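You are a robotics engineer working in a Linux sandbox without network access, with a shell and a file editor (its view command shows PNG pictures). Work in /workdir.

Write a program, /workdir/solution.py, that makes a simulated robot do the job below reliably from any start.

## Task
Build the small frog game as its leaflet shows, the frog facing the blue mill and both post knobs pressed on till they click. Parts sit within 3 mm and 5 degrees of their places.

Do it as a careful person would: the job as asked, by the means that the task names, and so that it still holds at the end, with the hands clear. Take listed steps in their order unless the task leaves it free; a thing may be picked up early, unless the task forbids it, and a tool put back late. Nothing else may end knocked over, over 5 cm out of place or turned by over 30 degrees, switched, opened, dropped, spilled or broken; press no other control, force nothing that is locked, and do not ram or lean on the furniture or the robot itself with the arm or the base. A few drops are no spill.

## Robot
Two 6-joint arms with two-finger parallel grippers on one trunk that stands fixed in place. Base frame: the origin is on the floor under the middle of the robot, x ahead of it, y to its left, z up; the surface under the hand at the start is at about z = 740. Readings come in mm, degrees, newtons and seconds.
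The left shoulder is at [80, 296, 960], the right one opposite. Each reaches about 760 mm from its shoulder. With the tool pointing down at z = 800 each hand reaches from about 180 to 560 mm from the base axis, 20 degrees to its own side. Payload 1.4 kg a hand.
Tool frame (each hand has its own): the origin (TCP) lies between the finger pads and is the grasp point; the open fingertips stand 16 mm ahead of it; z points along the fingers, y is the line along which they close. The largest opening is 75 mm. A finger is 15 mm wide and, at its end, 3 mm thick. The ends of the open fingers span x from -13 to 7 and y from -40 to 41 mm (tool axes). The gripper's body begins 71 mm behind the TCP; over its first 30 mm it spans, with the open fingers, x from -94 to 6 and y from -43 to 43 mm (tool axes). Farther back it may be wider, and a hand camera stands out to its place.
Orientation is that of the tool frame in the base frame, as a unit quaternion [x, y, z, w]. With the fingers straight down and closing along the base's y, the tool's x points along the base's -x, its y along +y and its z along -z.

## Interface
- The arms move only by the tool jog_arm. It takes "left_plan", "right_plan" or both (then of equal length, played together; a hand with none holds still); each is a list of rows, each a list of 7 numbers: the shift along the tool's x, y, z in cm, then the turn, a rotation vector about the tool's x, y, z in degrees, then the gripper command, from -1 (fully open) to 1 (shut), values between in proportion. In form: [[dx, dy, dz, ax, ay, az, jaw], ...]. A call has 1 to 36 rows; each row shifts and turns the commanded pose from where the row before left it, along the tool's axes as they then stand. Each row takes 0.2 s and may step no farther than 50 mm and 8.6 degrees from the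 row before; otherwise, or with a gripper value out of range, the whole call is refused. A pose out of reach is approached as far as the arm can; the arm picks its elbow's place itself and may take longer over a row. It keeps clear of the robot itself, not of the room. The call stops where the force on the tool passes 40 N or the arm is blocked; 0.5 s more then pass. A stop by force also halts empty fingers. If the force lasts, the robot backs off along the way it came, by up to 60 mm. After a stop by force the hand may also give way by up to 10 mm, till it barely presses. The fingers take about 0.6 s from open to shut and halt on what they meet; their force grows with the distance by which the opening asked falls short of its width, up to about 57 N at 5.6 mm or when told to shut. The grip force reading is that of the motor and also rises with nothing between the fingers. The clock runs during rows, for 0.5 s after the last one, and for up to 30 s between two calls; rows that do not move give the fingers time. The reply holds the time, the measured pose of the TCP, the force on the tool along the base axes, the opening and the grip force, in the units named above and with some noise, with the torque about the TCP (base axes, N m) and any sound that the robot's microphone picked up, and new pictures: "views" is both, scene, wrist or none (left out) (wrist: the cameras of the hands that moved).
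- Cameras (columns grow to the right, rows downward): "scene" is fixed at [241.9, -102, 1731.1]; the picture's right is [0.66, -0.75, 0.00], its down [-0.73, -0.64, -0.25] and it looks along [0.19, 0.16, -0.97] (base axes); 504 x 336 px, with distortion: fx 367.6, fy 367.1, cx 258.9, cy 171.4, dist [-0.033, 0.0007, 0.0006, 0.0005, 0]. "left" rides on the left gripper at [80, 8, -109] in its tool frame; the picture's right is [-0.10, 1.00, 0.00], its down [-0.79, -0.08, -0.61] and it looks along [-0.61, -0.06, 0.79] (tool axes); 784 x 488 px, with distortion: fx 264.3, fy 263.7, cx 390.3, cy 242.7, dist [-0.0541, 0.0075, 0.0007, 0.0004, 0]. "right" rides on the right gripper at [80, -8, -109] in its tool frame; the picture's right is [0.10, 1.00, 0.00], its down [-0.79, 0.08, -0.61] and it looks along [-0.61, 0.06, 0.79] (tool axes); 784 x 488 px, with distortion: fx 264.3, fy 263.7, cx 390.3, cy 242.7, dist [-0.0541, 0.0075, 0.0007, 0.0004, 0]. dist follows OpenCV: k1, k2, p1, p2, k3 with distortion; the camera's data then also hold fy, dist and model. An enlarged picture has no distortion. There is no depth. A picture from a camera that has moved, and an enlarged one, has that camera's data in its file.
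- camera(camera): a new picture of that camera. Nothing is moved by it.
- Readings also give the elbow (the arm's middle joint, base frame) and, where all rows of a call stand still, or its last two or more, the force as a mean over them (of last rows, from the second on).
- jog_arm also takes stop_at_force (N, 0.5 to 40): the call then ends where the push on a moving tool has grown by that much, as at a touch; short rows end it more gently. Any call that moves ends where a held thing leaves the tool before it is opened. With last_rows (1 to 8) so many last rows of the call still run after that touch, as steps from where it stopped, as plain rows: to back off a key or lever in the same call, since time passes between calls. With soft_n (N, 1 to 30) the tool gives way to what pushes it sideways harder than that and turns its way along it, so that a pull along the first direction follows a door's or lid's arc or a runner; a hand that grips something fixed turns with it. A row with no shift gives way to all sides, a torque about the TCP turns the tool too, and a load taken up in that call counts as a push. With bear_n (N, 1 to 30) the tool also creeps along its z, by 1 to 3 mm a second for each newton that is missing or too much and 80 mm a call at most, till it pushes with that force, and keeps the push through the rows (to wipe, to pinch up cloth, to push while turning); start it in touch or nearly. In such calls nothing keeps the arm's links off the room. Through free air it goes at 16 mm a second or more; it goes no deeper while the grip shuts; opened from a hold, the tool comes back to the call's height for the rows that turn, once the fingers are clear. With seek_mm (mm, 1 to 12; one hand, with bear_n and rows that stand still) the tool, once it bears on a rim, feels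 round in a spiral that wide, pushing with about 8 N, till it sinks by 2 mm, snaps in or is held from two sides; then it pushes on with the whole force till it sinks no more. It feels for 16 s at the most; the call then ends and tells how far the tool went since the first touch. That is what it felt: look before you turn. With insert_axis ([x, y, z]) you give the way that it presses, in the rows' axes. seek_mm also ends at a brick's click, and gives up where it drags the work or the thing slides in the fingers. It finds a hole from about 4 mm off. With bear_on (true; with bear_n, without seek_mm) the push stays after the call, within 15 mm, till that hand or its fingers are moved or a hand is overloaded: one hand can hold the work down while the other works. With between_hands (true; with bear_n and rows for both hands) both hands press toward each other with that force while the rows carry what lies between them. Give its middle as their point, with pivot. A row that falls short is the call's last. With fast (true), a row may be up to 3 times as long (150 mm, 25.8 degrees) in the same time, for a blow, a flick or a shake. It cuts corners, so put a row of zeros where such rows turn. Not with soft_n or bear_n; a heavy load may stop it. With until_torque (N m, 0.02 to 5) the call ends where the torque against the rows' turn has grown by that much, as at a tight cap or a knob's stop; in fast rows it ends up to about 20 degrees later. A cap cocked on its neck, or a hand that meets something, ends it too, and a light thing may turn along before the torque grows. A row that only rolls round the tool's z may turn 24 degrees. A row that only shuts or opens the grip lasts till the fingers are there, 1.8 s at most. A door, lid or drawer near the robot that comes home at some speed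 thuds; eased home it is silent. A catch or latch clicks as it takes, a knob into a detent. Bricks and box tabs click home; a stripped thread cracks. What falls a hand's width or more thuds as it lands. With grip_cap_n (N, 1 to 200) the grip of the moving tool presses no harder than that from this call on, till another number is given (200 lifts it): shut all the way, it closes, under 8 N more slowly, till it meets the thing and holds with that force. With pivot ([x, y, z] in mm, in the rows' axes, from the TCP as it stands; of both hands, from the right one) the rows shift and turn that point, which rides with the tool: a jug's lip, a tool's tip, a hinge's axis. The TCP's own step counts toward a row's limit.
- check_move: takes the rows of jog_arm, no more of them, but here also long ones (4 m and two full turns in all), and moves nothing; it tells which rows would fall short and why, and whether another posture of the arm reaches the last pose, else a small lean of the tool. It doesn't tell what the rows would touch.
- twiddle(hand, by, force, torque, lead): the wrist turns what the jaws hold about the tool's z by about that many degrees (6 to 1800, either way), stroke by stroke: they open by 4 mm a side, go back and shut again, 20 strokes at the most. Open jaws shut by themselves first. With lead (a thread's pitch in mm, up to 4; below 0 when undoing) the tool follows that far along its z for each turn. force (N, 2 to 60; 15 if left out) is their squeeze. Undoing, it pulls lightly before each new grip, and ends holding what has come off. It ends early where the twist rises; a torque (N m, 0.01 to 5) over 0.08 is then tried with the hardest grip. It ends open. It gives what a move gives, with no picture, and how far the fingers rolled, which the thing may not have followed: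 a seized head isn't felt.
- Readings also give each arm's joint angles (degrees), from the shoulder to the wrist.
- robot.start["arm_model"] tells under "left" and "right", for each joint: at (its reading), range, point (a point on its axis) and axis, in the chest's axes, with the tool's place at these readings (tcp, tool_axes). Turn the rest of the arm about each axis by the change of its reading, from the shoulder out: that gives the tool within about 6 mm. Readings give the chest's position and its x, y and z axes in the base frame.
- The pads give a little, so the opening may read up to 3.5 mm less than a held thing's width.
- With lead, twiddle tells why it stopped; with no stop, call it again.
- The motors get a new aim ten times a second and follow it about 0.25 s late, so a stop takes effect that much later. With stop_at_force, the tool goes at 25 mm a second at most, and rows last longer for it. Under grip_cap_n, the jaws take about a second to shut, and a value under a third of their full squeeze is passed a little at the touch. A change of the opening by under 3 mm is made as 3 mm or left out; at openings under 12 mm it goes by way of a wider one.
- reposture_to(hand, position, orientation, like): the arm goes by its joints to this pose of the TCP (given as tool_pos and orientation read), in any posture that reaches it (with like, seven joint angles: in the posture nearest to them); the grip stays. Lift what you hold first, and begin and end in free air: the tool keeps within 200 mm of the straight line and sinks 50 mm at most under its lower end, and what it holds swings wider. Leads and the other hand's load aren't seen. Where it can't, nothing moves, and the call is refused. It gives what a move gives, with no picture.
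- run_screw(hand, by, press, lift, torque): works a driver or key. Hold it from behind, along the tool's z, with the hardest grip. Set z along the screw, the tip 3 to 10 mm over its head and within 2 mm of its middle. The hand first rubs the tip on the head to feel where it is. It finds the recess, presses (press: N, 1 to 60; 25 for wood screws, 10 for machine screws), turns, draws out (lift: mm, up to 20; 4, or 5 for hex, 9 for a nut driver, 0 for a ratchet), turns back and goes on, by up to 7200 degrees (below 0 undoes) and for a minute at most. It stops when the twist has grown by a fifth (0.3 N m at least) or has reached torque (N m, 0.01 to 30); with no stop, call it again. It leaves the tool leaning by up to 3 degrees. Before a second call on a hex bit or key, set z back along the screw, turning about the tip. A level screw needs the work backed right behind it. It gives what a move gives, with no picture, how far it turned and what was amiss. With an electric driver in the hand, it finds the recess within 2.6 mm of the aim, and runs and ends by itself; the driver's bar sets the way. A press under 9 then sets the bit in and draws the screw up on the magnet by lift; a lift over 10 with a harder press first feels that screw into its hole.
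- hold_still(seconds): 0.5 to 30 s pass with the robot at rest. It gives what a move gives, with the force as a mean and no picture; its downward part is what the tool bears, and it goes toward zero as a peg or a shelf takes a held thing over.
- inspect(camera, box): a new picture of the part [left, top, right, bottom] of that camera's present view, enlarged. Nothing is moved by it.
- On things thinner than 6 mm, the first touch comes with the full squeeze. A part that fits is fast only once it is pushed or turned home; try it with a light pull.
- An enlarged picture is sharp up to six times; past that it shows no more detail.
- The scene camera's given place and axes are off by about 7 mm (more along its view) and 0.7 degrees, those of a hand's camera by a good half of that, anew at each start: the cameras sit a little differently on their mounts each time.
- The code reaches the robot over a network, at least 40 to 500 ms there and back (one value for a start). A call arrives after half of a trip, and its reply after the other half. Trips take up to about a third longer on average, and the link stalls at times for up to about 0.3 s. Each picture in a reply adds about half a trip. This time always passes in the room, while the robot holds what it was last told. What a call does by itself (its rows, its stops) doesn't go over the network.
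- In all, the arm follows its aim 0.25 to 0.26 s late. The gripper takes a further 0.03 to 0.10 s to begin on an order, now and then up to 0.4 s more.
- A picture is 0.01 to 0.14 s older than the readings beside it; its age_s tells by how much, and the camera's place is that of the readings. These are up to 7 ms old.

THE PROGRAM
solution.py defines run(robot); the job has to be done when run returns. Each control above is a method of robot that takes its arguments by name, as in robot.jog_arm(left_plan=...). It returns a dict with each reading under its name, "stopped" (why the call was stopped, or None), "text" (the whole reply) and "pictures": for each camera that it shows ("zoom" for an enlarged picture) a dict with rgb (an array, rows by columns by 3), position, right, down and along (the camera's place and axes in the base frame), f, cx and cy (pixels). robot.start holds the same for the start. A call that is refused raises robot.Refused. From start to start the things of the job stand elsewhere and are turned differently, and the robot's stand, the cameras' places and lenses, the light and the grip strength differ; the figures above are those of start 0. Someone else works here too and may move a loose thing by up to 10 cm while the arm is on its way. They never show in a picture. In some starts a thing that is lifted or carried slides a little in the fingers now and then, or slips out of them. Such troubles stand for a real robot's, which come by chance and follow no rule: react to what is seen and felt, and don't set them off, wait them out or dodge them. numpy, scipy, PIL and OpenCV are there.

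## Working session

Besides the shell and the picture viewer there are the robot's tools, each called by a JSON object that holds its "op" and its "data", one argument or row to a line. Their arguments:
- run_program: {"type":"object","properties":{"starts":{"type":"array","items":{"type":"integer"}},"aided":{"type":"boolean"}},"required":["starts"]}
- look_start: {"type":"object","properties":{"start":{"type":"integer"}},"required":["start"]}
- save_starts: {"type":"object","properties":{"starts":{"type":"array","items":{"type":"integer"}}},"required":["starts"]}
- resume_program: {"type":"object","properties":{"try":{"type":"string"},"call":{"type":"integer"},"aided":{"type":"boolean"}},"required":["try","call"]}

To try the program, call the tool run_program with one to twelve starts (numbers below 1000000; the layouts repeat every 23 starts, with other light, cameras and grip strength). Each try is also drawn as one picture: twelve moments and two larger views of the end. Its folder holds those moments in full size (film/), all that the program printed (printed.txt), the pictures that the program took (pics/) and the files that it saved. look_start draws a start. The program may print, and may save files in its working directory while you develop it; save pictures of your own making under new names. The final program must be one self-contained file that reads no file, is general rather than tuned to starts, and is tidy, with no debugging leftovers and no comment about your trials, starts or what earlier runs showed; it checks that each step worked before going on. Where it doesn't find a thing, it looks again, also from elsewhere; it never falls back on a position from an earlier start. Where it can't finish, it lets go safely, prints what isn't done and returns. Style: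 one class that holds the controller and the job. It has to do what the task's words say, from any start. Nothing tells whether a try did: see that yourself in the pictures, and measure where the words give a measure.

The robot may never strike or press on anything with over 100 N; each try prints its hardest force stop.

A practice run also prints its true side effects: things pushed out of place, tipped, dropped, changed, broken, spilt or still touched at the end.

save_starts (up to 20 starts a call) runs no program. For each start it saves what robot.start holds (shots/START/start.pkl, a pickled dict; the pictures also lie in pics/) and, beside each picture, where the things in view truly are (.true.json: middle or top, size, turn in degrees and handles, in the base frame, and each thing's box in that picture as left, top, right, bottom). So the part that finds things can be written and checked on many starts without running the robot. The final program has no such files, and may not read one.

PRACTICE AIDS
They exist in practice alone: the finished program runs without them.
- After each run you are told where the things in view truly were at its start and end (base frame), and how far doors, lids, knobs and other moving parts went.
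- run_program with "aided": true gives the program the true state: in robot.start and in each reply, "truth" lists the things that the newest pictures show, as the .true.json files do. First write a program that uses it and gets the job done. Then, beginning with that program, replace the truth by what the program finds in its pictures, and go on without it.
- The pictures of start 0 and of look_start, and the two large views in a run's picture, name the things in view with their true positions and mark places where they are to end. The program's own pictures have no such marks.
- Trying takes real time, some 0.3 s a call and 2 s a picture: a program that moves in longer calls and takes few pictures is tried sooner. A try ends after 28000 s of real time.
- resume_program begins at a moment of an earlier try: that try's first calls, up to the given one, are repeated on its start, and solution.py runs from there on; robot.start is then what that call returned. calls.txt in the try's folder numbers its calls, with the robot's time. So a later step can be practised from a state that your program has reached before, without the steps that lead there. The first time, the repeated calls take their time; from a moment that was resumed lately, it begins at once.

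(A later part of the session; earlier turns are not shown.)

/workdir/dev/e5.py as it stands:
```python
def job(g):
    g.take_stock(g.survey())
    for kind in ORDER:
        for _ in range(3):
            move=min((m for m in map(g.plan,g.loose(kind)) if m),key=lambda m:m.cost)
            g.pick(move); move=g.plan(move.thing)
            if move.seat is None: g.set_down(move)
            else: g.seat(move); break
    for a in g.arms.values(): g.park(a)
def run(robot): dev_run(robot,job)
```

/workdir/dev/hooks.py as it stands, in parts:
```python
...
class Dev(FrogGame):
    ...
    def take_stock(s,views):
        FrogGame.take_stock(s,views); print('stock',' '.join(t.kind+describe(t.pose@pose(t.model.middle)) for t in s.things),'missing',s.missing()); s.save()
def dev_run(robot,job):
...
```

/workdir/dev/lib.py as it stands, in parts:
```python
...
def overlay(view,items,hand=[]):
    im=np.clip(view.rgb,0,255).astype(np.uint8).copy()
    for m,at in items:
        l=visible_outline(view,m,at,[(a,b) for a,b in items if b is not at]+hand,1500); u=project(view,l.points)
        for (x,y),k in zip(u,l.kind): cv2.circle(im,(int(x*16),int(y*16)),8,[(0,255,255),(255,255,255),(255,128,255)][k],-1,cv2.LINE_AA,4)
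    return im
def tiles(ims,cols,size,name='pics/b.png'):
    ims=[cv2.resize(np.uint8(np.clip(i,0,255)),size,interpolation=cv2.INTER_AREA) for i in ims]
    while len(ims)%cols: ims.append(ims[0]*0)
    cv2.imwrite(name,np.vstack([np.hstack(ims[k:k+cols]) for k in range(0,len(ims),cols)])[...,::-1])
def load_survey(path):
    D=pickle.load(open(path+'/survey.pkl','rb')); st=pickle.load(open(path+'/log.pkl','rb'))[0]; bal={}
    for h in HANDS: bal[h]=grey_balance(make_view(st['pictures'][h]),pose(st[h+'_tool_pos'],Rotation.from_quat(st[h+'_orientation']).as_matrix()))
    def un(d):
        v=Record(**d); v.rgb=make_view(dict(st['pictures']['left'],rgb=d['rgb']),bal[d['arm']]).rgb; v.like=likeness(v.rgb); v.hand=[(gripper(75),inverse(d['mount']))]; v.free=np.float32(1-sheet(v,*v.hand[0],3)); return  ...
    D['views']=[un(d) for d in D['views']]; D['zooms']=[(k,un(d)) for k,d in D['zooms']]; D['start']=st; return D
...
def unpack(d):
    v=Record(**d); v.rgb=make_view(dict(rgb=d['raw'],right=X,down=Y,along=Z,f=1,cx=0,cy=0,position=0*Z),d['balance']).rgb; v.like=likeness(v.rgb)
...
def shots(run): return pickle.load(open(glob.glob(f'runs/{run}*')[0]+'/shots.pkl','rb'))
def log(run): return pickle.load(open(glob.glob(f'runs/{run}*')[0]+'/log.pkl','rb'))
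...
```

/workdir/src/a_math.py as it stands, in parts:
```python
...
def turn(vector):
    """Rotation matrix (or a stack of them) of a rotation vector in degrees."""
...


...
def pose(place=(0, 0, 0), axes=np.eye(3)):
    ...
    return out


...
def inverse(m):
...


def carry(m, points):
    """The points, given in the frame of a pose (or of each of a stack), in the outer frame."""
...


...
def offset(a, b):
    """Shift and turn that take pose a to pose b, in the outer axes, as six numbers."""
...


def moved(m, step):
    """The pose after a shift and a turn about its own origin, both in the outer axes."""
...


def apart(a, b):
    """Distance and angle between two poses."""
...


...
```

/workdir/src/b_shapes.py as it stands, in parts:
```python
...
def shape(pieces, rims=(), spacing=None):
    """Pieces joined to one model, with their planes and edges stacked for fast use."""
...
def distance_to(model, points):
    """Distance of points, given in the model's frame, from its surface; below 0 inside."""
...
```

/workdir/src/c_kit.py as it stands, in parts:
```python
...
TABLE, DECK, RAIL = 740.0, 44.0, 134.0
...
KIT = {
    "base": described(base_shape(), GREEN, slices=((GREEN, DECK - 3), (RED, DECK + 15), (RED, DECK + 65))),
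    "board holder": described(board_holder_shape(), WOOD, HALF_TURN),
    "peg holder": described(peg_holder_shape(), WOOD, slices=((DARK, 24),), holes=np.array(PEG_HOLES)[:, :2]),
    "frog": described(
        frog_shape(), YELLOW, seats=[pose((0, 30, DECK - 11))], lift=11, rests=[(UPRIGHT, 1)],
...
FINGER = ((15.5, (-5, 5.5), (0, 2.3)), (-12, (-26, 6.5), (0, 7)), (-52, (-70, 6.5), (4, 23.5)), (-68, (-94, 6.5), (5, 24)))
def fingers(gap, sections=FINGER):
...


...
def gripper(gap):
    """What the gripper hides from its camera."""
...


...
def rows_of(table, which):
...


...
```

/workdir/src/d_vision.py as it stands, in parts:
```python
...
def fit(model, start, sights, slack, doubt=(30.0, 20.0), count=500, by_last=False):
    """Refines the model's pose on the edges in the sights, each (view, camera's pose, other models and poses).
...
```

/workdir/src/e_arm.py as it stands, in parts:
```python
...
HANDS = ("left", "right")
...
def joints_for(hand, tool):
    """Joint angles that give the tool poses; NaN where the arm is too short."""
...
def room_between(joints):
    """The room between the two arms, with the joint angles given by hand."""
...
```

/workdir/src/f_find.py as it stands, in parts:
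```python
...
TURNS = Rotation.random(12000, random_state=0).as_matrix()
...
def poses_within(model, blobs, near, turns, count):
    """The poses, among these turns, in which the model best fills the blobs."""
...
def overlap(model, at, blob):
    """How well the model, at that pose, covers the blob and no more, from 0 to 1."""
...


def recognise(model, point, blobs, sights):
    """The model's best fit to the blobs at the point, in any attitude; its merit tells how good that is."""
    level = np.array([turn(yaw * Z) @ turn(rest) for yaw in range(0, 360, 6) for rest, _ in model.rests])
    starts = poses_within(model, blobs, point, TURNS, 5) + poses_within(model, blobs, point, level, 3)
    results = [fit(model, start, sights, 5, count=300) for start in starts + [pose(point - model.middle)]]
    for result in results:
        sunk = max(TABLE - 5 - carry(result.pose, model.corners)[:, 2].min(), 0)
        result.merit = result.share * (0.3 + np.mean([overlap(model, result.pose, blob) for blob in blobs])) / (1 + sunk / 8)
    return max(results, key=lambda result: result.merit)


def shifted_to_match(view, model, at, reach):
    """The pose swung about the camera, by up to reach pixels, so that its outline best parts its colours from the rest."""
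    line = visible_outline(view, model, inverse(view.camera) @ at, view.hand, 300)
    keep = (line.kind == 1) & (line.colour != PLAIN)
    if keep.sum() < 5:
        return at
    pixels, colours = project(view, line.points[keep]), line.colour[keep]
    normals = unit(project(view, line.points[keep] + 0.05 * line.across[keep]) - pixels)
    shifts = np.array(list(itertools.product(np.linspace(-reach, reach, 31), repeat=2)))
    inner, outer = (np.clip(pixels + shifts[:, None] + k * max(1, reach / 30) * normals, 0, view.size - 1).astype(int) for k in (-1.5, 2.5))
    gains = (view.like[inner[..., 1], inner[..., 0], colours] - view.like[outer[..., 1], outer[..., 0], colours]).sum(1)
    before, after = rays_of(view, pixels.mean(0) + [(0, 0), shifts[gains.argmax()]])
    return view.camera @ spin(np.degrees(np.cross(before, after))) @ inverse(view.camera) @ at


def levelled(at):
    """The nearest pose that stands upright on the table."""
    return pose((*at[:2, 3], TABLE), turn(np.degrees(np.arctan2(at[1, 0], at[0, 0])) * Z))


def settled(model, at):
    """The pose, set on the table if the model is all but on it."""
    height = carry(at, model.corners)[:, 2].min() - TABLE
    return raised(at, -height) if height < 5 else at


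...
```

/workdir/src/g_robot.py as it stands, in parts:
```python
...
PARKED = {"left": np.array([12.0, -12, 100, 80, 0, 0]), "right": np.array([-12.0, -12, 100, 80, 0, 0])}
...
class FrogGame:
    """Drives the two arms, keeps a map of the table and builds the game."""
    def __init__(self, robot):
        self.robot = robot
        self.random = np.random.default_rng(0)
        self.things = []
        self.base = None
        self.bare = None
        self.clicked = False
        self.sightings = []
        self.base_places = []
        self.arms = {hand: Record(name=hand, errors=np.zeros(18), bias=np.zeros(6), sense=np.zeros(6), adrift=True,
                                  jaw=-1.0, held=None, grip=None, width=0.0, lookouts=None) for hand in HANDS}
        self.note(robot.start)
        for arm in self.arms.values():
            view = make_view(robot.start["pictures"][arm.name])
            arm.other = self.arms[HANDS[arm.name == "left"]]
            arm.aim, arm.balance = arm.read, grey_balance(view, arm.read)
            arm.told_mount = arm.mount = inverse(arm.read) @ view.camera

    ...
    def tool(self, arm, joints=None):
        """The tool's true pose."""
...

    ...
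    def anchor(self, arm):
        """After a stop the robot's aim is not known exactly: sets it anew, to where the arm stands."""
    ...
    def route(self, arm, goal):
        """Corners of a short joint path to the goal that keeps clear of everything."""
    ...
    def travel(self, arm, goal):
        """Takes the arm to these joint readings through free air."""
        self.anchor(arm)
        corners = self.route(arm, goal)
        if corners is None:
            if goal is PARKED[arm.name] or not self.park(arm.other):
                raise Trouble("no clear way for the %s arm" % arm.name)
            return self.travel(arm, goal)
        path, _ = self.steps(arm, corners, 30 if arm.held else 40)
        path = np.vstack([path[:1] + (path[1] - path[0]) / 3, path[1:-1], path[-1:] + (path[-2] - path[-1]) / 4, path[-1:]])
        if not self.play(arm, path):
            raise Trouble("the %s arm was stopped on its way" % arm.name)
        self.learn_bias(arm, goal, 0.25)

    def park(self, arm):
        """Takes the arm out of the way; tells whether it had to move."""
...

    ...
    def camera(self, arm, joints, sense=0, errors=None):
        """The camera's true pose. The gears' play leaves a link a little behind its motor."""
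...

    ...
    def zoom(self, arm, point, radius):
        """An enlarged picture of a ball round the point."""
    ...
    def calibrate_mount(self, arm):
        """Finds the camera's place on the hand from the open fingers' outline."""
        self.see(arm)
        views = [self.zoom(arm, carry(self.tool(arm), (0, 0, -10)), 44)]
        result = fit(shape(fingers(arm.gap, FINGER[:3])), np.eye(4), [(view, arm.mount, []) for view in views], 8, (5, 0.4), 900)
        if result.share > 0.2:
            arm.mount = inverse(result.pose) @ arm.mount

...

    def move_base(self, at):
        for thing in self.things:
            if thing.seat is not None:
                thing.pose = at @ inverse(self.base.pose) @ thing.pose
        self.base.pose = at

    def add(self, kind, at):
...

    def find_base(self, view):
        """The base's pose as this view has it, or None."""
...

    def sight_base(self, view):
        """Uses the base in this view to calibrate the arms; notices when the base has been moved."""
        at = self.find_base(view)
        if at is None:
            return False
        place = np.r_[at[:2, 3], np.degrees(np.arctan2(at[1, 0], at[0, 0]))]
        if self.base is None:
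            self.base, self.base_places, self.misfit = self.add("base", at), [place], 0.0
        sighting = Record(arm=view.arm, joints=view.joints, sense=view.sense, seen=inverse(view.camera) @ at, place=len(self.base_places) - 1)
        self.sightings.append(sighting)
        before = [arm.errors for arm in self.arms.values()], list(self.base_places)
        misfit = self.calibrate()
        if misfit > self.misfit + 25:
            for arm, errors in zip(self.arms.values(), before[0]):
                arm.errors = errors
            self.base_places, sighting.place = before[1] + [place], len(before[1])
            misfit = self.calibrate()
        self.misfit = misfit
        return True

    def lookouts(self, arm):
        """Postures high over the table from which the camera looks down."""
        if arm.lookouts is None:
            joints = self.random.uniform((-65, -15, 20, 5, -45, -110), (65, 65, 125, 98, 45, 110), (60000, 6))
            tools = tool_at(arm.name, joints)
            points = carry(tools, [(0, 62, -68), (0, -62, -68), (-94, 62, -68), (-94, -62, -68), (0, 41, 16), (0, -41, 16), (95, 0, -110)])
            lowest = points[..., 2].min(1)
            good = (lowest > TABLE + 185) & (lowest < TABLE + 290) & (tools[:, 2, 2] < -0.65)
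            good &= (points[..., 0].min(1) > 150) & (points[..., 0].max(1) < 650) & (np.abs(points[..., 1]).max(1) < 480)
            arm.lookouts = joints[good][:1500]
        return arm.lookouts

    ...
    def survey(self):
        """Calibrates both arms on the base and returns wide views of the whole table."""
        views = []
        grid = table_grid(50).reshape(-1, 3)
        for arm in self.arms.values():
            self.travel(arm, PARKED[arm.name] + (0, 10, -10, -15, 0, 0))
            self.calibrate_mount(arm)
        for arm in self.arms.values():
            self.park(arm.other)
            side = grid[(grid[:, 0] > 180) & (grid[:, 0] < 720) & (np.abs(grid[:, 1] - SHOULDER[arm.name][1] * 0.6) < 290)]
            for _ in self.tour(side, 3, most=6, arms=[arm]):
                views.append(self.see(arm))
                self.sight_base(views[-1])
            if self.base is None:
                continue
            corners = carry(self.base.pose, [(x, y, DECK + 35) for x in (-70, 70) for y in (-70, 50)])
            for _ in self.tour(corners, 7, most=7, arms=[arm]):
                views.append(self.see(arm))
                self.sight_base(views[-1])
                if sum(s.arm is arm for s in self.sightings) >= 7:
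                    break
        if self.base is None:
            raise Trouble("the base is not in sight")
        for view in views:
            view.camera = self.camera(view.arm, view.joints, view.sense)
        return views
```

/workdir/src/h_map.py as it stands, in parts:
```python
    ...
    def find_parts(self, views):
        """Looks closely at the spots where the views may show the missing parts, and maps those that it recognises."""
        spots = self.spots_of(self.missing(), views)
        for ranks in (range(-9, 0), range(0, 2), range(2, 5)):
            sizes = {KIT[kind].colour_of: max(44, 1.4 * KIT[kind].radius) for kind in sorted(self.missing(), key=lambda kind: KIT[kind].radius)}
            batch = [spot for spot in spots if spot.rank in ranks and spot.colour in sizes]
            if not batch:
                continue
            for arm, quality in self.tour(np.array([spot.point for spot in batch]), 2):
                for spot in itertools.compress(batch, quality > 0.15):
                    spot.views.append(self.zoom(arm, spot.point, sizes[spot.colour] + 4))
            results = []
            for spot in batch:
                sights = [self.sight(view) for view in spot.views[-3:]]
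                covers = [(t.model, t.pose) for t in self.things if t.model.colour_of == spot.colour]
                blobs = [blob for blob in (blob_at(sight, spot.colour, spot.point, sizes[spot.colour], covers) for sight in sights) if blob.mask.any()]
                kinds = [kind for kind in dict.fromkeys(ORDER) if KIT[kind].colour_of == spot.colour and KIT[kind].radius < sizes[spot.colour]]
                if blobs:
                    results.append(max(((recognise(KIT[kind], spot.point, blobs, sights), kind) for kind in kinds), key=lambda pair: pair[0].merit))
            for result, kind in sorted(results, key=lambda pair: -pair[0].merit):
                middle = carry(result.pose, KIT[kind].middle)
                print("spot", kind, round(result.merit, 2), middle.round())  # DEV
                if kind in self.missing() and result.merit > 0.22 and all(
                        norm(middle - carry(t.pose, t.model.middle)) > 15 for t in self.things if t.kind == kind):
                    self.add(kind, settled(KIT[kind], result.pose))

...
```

View /workdir/pics/b.png

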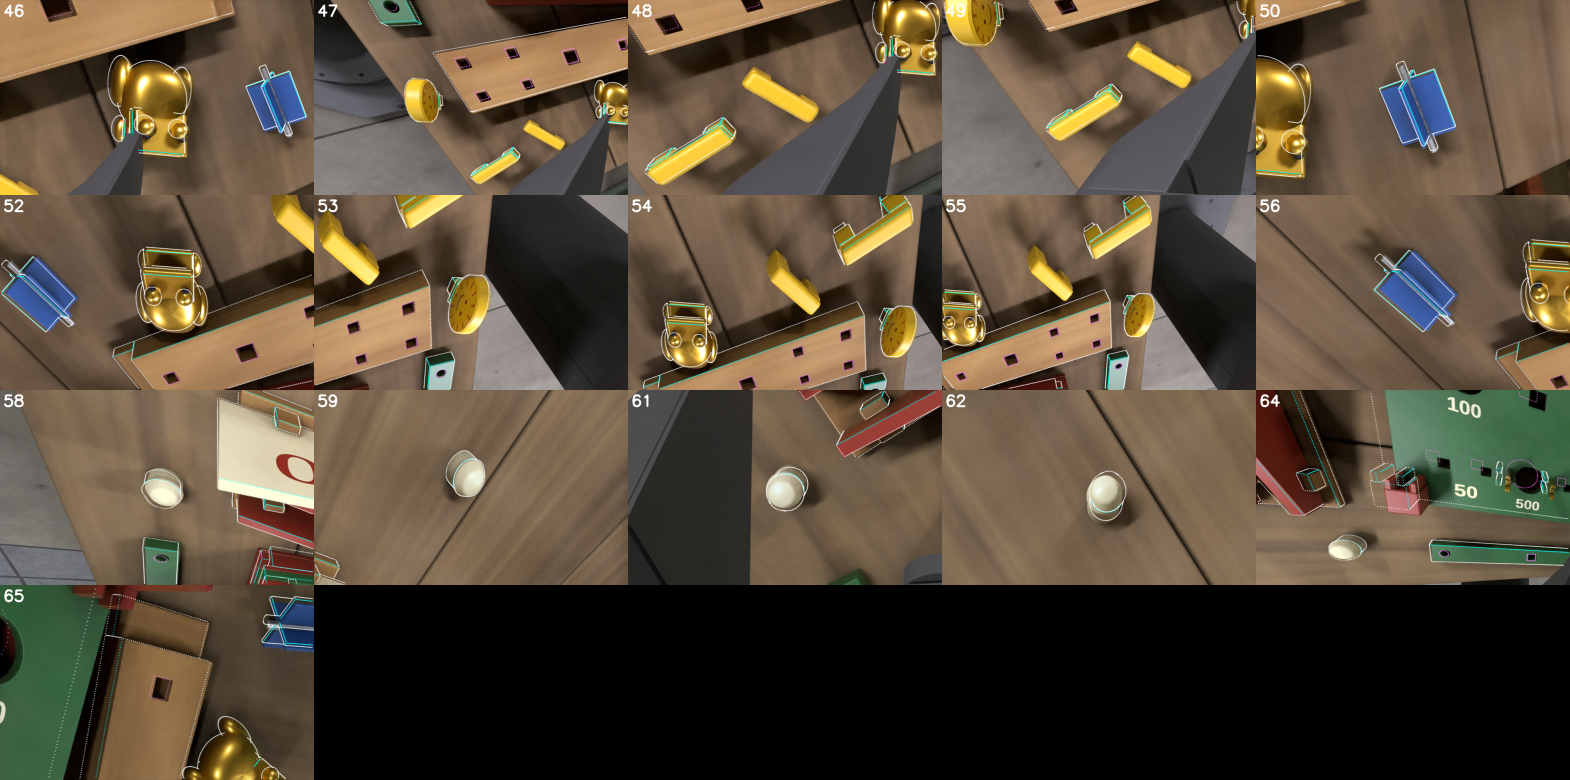

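```bash
cd /workdir && export OMP_NUM_THREADS=1 && cat >> dev/lib.py <<'E'
def replay(run,upto=99):
    st,L=log(run); S=shots(run); g=FrogGame(Record(start=st)); V=[]
    for d in [d for d in S if d['dist'] is not None][2:upto]:
        v=unpack(d); a=v.arm=g.arms[d['arm']]; a.view=v
        if not any(w.arm is a for w in V): a.mount=d['mount']
        v.camera=g.camera(a,v.joints,v.sense); V.append(v); yield g,v
def desc(p): return '(%.1f %.1f %.1f y%.1f t%.1f)'%(*p[:3,3],np.degrees(np.arctan2(p[1,0],p[0,0])),np.degrees(np.arccos(np.clip(p[2,2],-1,1))))
E
python3 - <<'E'
exec(open('/workdir/dev/lib.py').read())
st,L=log('015'); n,k,o,_=L[-1]
print(room_between({h:joints_for(h,pose(o[h+'_tool_pos'],Rotation.from_quat(o[h+'_orientation']).as_matrix())) for h in HANDS}))
for g,v in replay('015'):
    n=len(g.sightings); r=g.sight_base(v)
    print(v.call,v.arm.name,r,r and desc(v.camera@g.sightings[-1].seen),r and round(g.misfit),np.array(g.base_places).tolist() and np.array(g.base_places).round(1).tolist())
for a in g.arms.values(): print(a.errors)
E
```

```text
-19.154942091472094
11 left True (473.5 -103.1 746.6 y-96.0 t2.6) 1 [[462.4, -94.9, -96.6]]
13 left False False False [[462.4, -94.9, -96.6]]
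15 left False False False [[462.4, -94.9, -96.6]]
17 left True (461.8 -92.8 740.2 y-96.2 t0.3) 2 [[454.1, -94.2, -96.9]]
19 left True (454.4 -96.5 739.8 y-96.6 t0.5) 6 [[451.7, -94.5, -96.9]]
21 left False False False [[451.7, -94.5, -96.9]]
23 left True (451.8 -92.6 739.4 y-96.8 t0.2) 7 [[452.3, -94.9, -97.0]]
25 left True (452.4 -96.4 739.7 y-97.1 t0.0) 9 [[452.0, -95.0, -97.0]]
27 left True (452.8 -94.6 740.1 y-97.0 t0.1) 9 [[452.0, -95.0, -97.0]]
29 left True (451.9 -95.2 740.0 y-97.0 t0.1) 9 [[451.9, -94.9, -97.0]]
32 right True (480.3 -77.9 745.9 y-97.8 t5.2) 28 [[451.9, -95.0, -97.0]]
34 right True (455.8 -90.2 741.1 y-96.6 t1.9) 18 [[453.0, -96.1, -97.1]]
36 right True (454.4 -97.3 738.8 y-97.1 t0.2) 19 [[452.7, -96.2, -97.1]]
38 right True (448.8 -95.8 738.1 y-97.4 t0.5) 22 [[451.8, -96.8, -97.1]]
40 right True (450.6 -98.0 741.1 y-97.1 t0.3) 24 [[451.2, -97.0, -97.1]]
42 right True (462.1 -89.4 741.4 y-96.6 t1.0) 35 [[451.3, -96.6, -97.2], [460.2, -87.3, -96.5]]
44 right True (456.3 -91.2 740.3 y-96.7 t0.4) 51 [[451.3, -96.3, -97.1], [457.7, -90.4, -96.6]]
[-0.11 -0.16 -0.46  2.91  1.13  1.46  0.15 -0.59 -3.71  0.6  -0.63 -0.03  0.29 -0.07 -0.31  0.09  0.04 -0.06]
[ 0.13  1.24 -0.03  3.93  2.15 -0.9  -0.15  0.59 -0.41 -0.32 -1.36  0.03 -0.11  5.28 -0.64 -0.06  0.29  0.22]
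```

```bash
cd /workdir && export OMP_NUM_THREADS=1 && python3 - <<'E'
exec(open('/workdir/dev/lib.py').read())
st,L=log('015'); S=shots('015'); g=FrogGame(Record(start=st)); ims=[]
for d in [d for d in S if d['dist'] is None][:2]:
    v=unpack(d); a=g.arms[d['arm']]; m=shape(fingers(d['gap'],FINGER[:3]))
    for slack in (8,12):
        r=fit(m,np.eye(4),[(v,a.told_mount,[])],slack,(5,.4),900); print(d['arm'],slack,round(r.share,2),offset(np.eye(4),r.pose),d['gap'])
        ims.append(overlay(v,[(m,inverse(a.told_mount)@r.pose)]))
    print([offset(a.told_mount,x['mount']) for x in S if x['arm']==d['arm']][2])
tiles(ims,2,(784,488))
E
```

```text
left 8 0.47 [-2.91 -0.61  3.48  0.05  0.07 -0.25] 75.0
left 12 0.47 [-2.93 -0.61  3.48  0.06  0.05 -0.24] 75.0
[ 3.01  0.85 -3.39 -0.05 -0.07  0.25]
right 8 0.24 [ 5.55 -0.34 -5.16 -0.13 -0.08  0.11] 75.0
right 12 0.57 [10.07 -0.34 -0.59  0.18  0.16 -0.03] 75.0
[-5.72  0.41  5.03  0.13  0.08 -0.11]
```

```bash
cd /workdir && export OMP_NUM_THREADS=1 && python3 - <<'E'
p='/workdir/src/g_robot.py'; s=open(p).read()
a=s.index('        views = [self.zoom(arm, carry(self.tool(arm), (0, 0, -10)), 44)]'); b=s.index('    def move_base(')
s=s[:a]+'''        model = shape(fingers(arm.gap, FINGER[:3]))
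        sights = [(self.zoom(arm, carry(self.tool(arm), (0, 0, -10)), 48), arm.mount, [])]
        starts = [pose((x, y, x * 0.7)) for x in (-7, 0, 7) for y in (-7, 0, 7)]
        rough = max((fit(model, start, sights, 10, (10, 0.4), 500) for start in starts), key=lambda result: result.share)
        if rough.share > 0.25:
            arm.mount = inverse(fit(model, pose(rough.pose[:3, 3]), sights, 3, (8, 0.4), 900).pose) @ arm.mount

    def explain(self, moves):
        """The arms' errors and the base's places that best explain its sightings, if it was moved before these of them."""
        columns = {key: np.array([vars(s)[key] for s in self.sightings]) for key in vars(self.sightings[0])}
        sightings = Record(**columns, place=np.searchsorted(moves, np.arange(len(self.sightings)), "right"))
        groups = [(arm, rows_of(sightings, sightings.hand == hand)) for hand, arm in self.arms.items() if hand in sightings.hand]
        doubt = np.r_[[1, 1, 1, 2.5, 2.5, 2.5], [12, 5, 5, 0.6, 1.2, 0.5], [1, 1, 1, 0.4, 0.4, 0.4]]
        middle, split = pose(60 * Z), 18 * len(groups)

        def bases(values):
            places = values[split:].reshape(-1, 3)
            return pose(np.c_[places[:, :2], np.full(len(places), TABLE)], turn(places[:, 2:] * Z))

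        def misses(values):
            out = []
            for (arm, group), errors in zip(groups, values[:split].reshape(-1, 18)):
                seen = self.camera(arm, group.joints, group.sense, errors) @ group.seen
                out += [(offset(bases(values)[group.place] @ middle, seen @ middle) / np.repeat((0.6, 0.15), 3)).ravel(), errors / doubt]
            return np.concatenate(out)

        firsts = [self.camera(self.arms[s.hand], s.joints) @ s.seen for s in (self.sightings[k] for k in [0, *moves])]
        start = np.r_[np.ravel([arm.errors for arm, _ in groups]), np.ravel([(*at[:2, 3], heading(at)) for at in firsts])]
        solution = least_squares(misses, start, loss="soft_l1", f_scale=2.0, x_scale="jac", max_nfev=14)
        return Record(moves=moves, cost=solution.cost + 30 * len(moves), base=bases(solution.x)[-1],
                      errors=list(zip([arm for arm, _ in groups], solution.x[:split].reshape(-1, 18))))

    def calibrate(self, view):
        """Uses the base in this view to calibrate the arms, allowing for its having been moved."""
        at = self.find_base(view)
        if at is None:
            return
        self.base = self.base or self.add("base", at)
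        self.sightings.append(Record(hand=view.arm.name, joints=view.joints, sense=view.sense, seen=inverse(view.camera) @ at))
        stories = [self.base_moves]
        if self.base_moves:
            stories.append(self.base_moves[:-1])
        if apart(at, self.base.pose)[0] > 6:
            stories.append(self.base_moves + [len(self.sightings) - 1])
        best = min(map(self.explain, stories), key=lambda story: story.cost)
        for arm, errors in best.errors:
            arm.errors = errors
        self.base_moves, self.base.pose = best.moves, best.base
        self.misfit = best.cost  # DEV

'''+s[b:]
a=s.index('    def sight_base('); b=s.index('    def lookouts(')
s=s[:a]+s[b:]
s=s.replace("self.sight_base(views[-1])","self.calibrate(views[-1])").replace("sum(s.arm is arm for s in self.sightings)","sum(s.hand == arm.name for s in self.sightings)").replace("self.base_places = []","self.base_moves = []")
s=s.replace('''        self.anchor(arm)
        corners = self.route(arm, goal)
''','''        self.anchor(arm)
        if room_between({arm.name: goal, arm.other.name: arm.other.joints}) < 25 and goal is not PARKED[arm.name]:
            self.park(arm.other)
        corners = self.route(arm, goal)
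''')
open(p,'w').write(s)
p='/workdir/src/a_math.py'; s=open(p).read()
s+='''

def heading(m):
    """The angle of the pose's x axis about the vertical."""
    return np.degrees(np.arctan2(m[1, 0], m[0, 0]))
'''
open(p,'w').write(s)
p='/workdir/src/f_find.py'; s=open(p).read()
s=s.replace("turn(np.degrees(np.arctan2(at[1, 0], at[0, 0])) * Z)","turn(heading(at) * Z)")
a=s.index('def recognise('); b=s.index('def shifted_to_match')
s=s[:a]+'''def recognise(model, point, blobs, sights, things):
    """The model's best fit to the blobs at the point, in any attitude; its merit tells how good that is.

    It should neither sink into the table nor float over it and the things.
    """
    level = np.array([turn(yaw * Z) @ turn(rest) for yaw in range(0, 360, 6) for rest, _ in model.rests])
    resting = poses_within(model, blobs, point, level, 3) + [pose(point - model.middle)]
    starts = poses_within(model, blobs, point, TURNS, 5) + resting + [settled(model, at, 30) for at in resting]
    results = [fit(model, start, sights, 6, count=300) for start in starts]
    for result in results:
        skin = carry(result.pose, model.skin)
        height = skin[:, 2].min() - TABLE
        afloat = min([height] + [distance_to(thing.model, carry(inverse(thing.pose), skin)).min() for thing in things])
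        cover = np.mean([overlap(model, result.pose, blob) for blob in blobs])
        result.merit = result.share * (0.3 + cover) / (1 + max(-height - 6, afloat - 6, 0) / 8)
    return max(results, key=lambda result: result.merit)


'''+s[b:]
s=s.replace('''def settled(model, at):
    """The pose, set on the table if the model is all but on it."""''','''def settled(model, at, reach=5):
    """The pose, set on the table if the model is within reach of it."""''').replace("if height < 5 else at","if height < reach else at")
open(p,'w').write(s)
p='/workdir/src/h_map.py'; s=open(p).read()
s=s.replace("recognise(KIT[kind], spot.point, blobs, sights)","recognise(KIT[kind], spot.point, blobs, sights, self.things)")
s=s.replace("sizes = {KIT[kind].colour_of: max(44, 1.4 * KIT[kind].radius)","sizes = {KIT[kind].colour_of: max(44, 1.1 * KIT[kind].radius)")
open(p,'w').write(s)
p='/workdir/dev/hooks.py'; s=open(p).read()
s=s.replace("FrogGame.take_stock(s,views);","print('survey',len(views),len(s.sightings),round(s.misfit),s.base_moves,s.reply['clock']); FrogGame.take_stock(s,views);")
open(p,'w').write(s)
E
python3 - <<'E'
exec(open('/workdir/dev/lib.py').read())
st,L=log('015'); S=shots('015')
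for g,v in replay('015'):
    if v.call==32: v.arm.mount=inverse(pose((10.07,-.34,-.59),turn((.18,.16,-.03))))@v.arm.told_mount
    if v.call>=32: v.hand=[(gripper(75),inverse(v.arm.mount))]; v.camera=g.camera(v.arm,v.joints,v.sense)
    t=time.time(); g.calibrate(v); print(v.call,v.arm.name,round(g.misfit),g.base_moves,desc(g.base.pose),round(time.time()-t,1))
for a in g.arms.values(): print(a.errors)
print({k:round(m.radius) for k,m in KIT.items()})
E
./build.sh dev/hooks.py dev/e5.py
```

```text
11 left 10 [] (468.8 -100.7 740.0 y-96.0 t0.0) 1.4
13 left 10 [] (468.8 -100.7 740.0 y-96.0 t0.0) 1.2
15 left 10 [] (468.8 -100.7 740.0 y-96.0 t0.0) 1.4
17 left 2 [] (454.1 -94.2 740.0 y-96.9 t0.0) 0.3
19 left 6 [] (451.7 -94.5 740.0 y-96.9 t0.0) 0.3
21 left 6 [] (451.7 -94.5 740.0 y-96.9 t0.0) 1.4
23 left 7 [] (452.3 -94.9 740.0 y-97.0 t0.0) 0.3
25 left 9 [] (452.0 -95.0 740.0 y-97.0 t0.0) 0.3
27 left 9 [] (452.0 -95.0 740.0 y-97.0 t0.0) 0.3
29 left 9 [] (451.9 -94.9 740.0 y-97.0 t0.0) 0.2
32 right 13 [] (450.7 -95.2 740.0 y-97.2 t0.0) 1.3
34 right 14 [] (454.3 -94.8 740.0 y-96.9 t0.0) 0.7
36 right 15 [] (452.1 -95.9 740.0 y-97.1 t0.0) 0.6
38 right 17 [] (451.4 -96.3 740.0 y-97.1 t0.0) 0.7
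40 right 20 [] (451.0 -96.8 740.0 y-97.1 t0.0) 0.5
42 right 61 [12] (459.3 -88.3 740.0 y-96.5 t0.0) 1.4
44 right 74 [12] (457.3 -90.9 740.0 y-96.6 t0.0) 1.5
[-0.1  -0.16 -0.46  2.91  1.13  1.46 -0.09 -0.51 -3.76  0.6  -0.63 -0.02  0.29 -0.07 -0.31  0.09  0.03 -0.06]
[ 0.12  1.23 -0.12  4.09  2.14 -0.96  0.09  0.51 -2.18 -0.27 -1.4   0.03  0.34  0.29 -0.47  0.22  0.16 -0.05]
{'base': 165, 'board holder': 93, 'peg holder': 119, 'frog': 37, 'mill': 27, 'bridge': 31, 'side board': 80, 'back board': 98, 'rail': 113, 'knob': 17, 'sun': 27}
```

```bash
cd /workdir && ls && ls src dev runs && wc -l src/*.py dev/*.py && cat build.sh
```

```text
build.sh
dev
pics
runs
shots
solution.py
src
start0
tab.py
dev:
base_fit.pkl
basic.py
cal.pkl
e1.py
e2.py
e3.py
e4.py
e5.py
fake.py
frog0.pkl
frog1.pkl
frog2.pkl
hooks.py
lay.py
lib.py
models.py
mont.py
mount.pkl
r2.py
reach.py
rect.py
t1.py
t10.py
t11.py
t12.py
t13.py
t14.py
t15.py
t16.py
t17.py
t18.py
t19.py
t2.py
t20.py
t21.py
t22.py
t23.py
t3.py
t4.py
t5.py
t6.py
t7.py
t8.py
t9.py
tools.py

runs:
002_start1
004_start0
005_start13
006_start22
007_start10
008_start10
009_start11
009_start12
010_start11
011_start0
011_start19
011_start5
012_start0
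012_start5
013_start5
014_start11
014_start12
015_start5

src:
a_math.py
b_shapes.py
c_kit.py
d_vision.py
e_arm.py
f_find.py
g_robot.py
h_map.py
i_plan.py
j_hands.py
    95 src/a_math.py
   167 src/b_shapes.py
   216 src/c_kit.py
   162 src/d_vision.py
    90 src/e_arm.py
   225 src/f_find.py
   401 src/g_robot.py
   118 src/h_map.py
   137 src/i_plan.py
   224 src/j_hands.py
   108 dev/basic.py
    20 dev/e1.py
    41 dev/e2.py
    57 dev/e3.py
    30 dev/e4.py
    10 dev/e5.py
    25 dev/fake.py
    42 dev/hooks.py
    10 dev/lay.py
    39 dev/lib.py
    51 dev/models.py
    13 dev/mont.py
    14 dev/r2.py
     3 dev/reach.py
    22 dev/rect.py
    12 dev/t1.py
    10 dev/t10.py
    19 dev/t11.py
    23 dev/t12.py
    39 dev/t13.py
    29 dev/t14.py
    22 dev/t15.py
     7 dev/t16.py
     9 dev/t17.py
     4 dev/t18.py
    18 dev/t19.py
    15 dev/t2.py
    14 dev/t20.py
    37 dev/t21.py
    22 dev/t22.py
    11 dev/t23.py
    14 dev/t3.py
    20 dev/t4.py
    25 dev/t5.py
    22 dev/t6.py
     9 dev/t7.py
    29 dev/t8.py
    19 dev/t9.py
    71 dev/tools.py
  2820 total
#!/bin/bash
# usage: build.sh [dev tail file]
cd /workdir; python3 - "$@" <<'P'
import sys,glob
parts=[open(f).read().strip('\n') for f in sorted(glob.glob('src/*.py'))+sys.argv[1:]]
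out=parts[0]
for p in parts[1:]: out+=('\n\n' if p.startswith('    ') else '\n\n\n')+p
open('solution.py','w').write(out+'\n')
P
```

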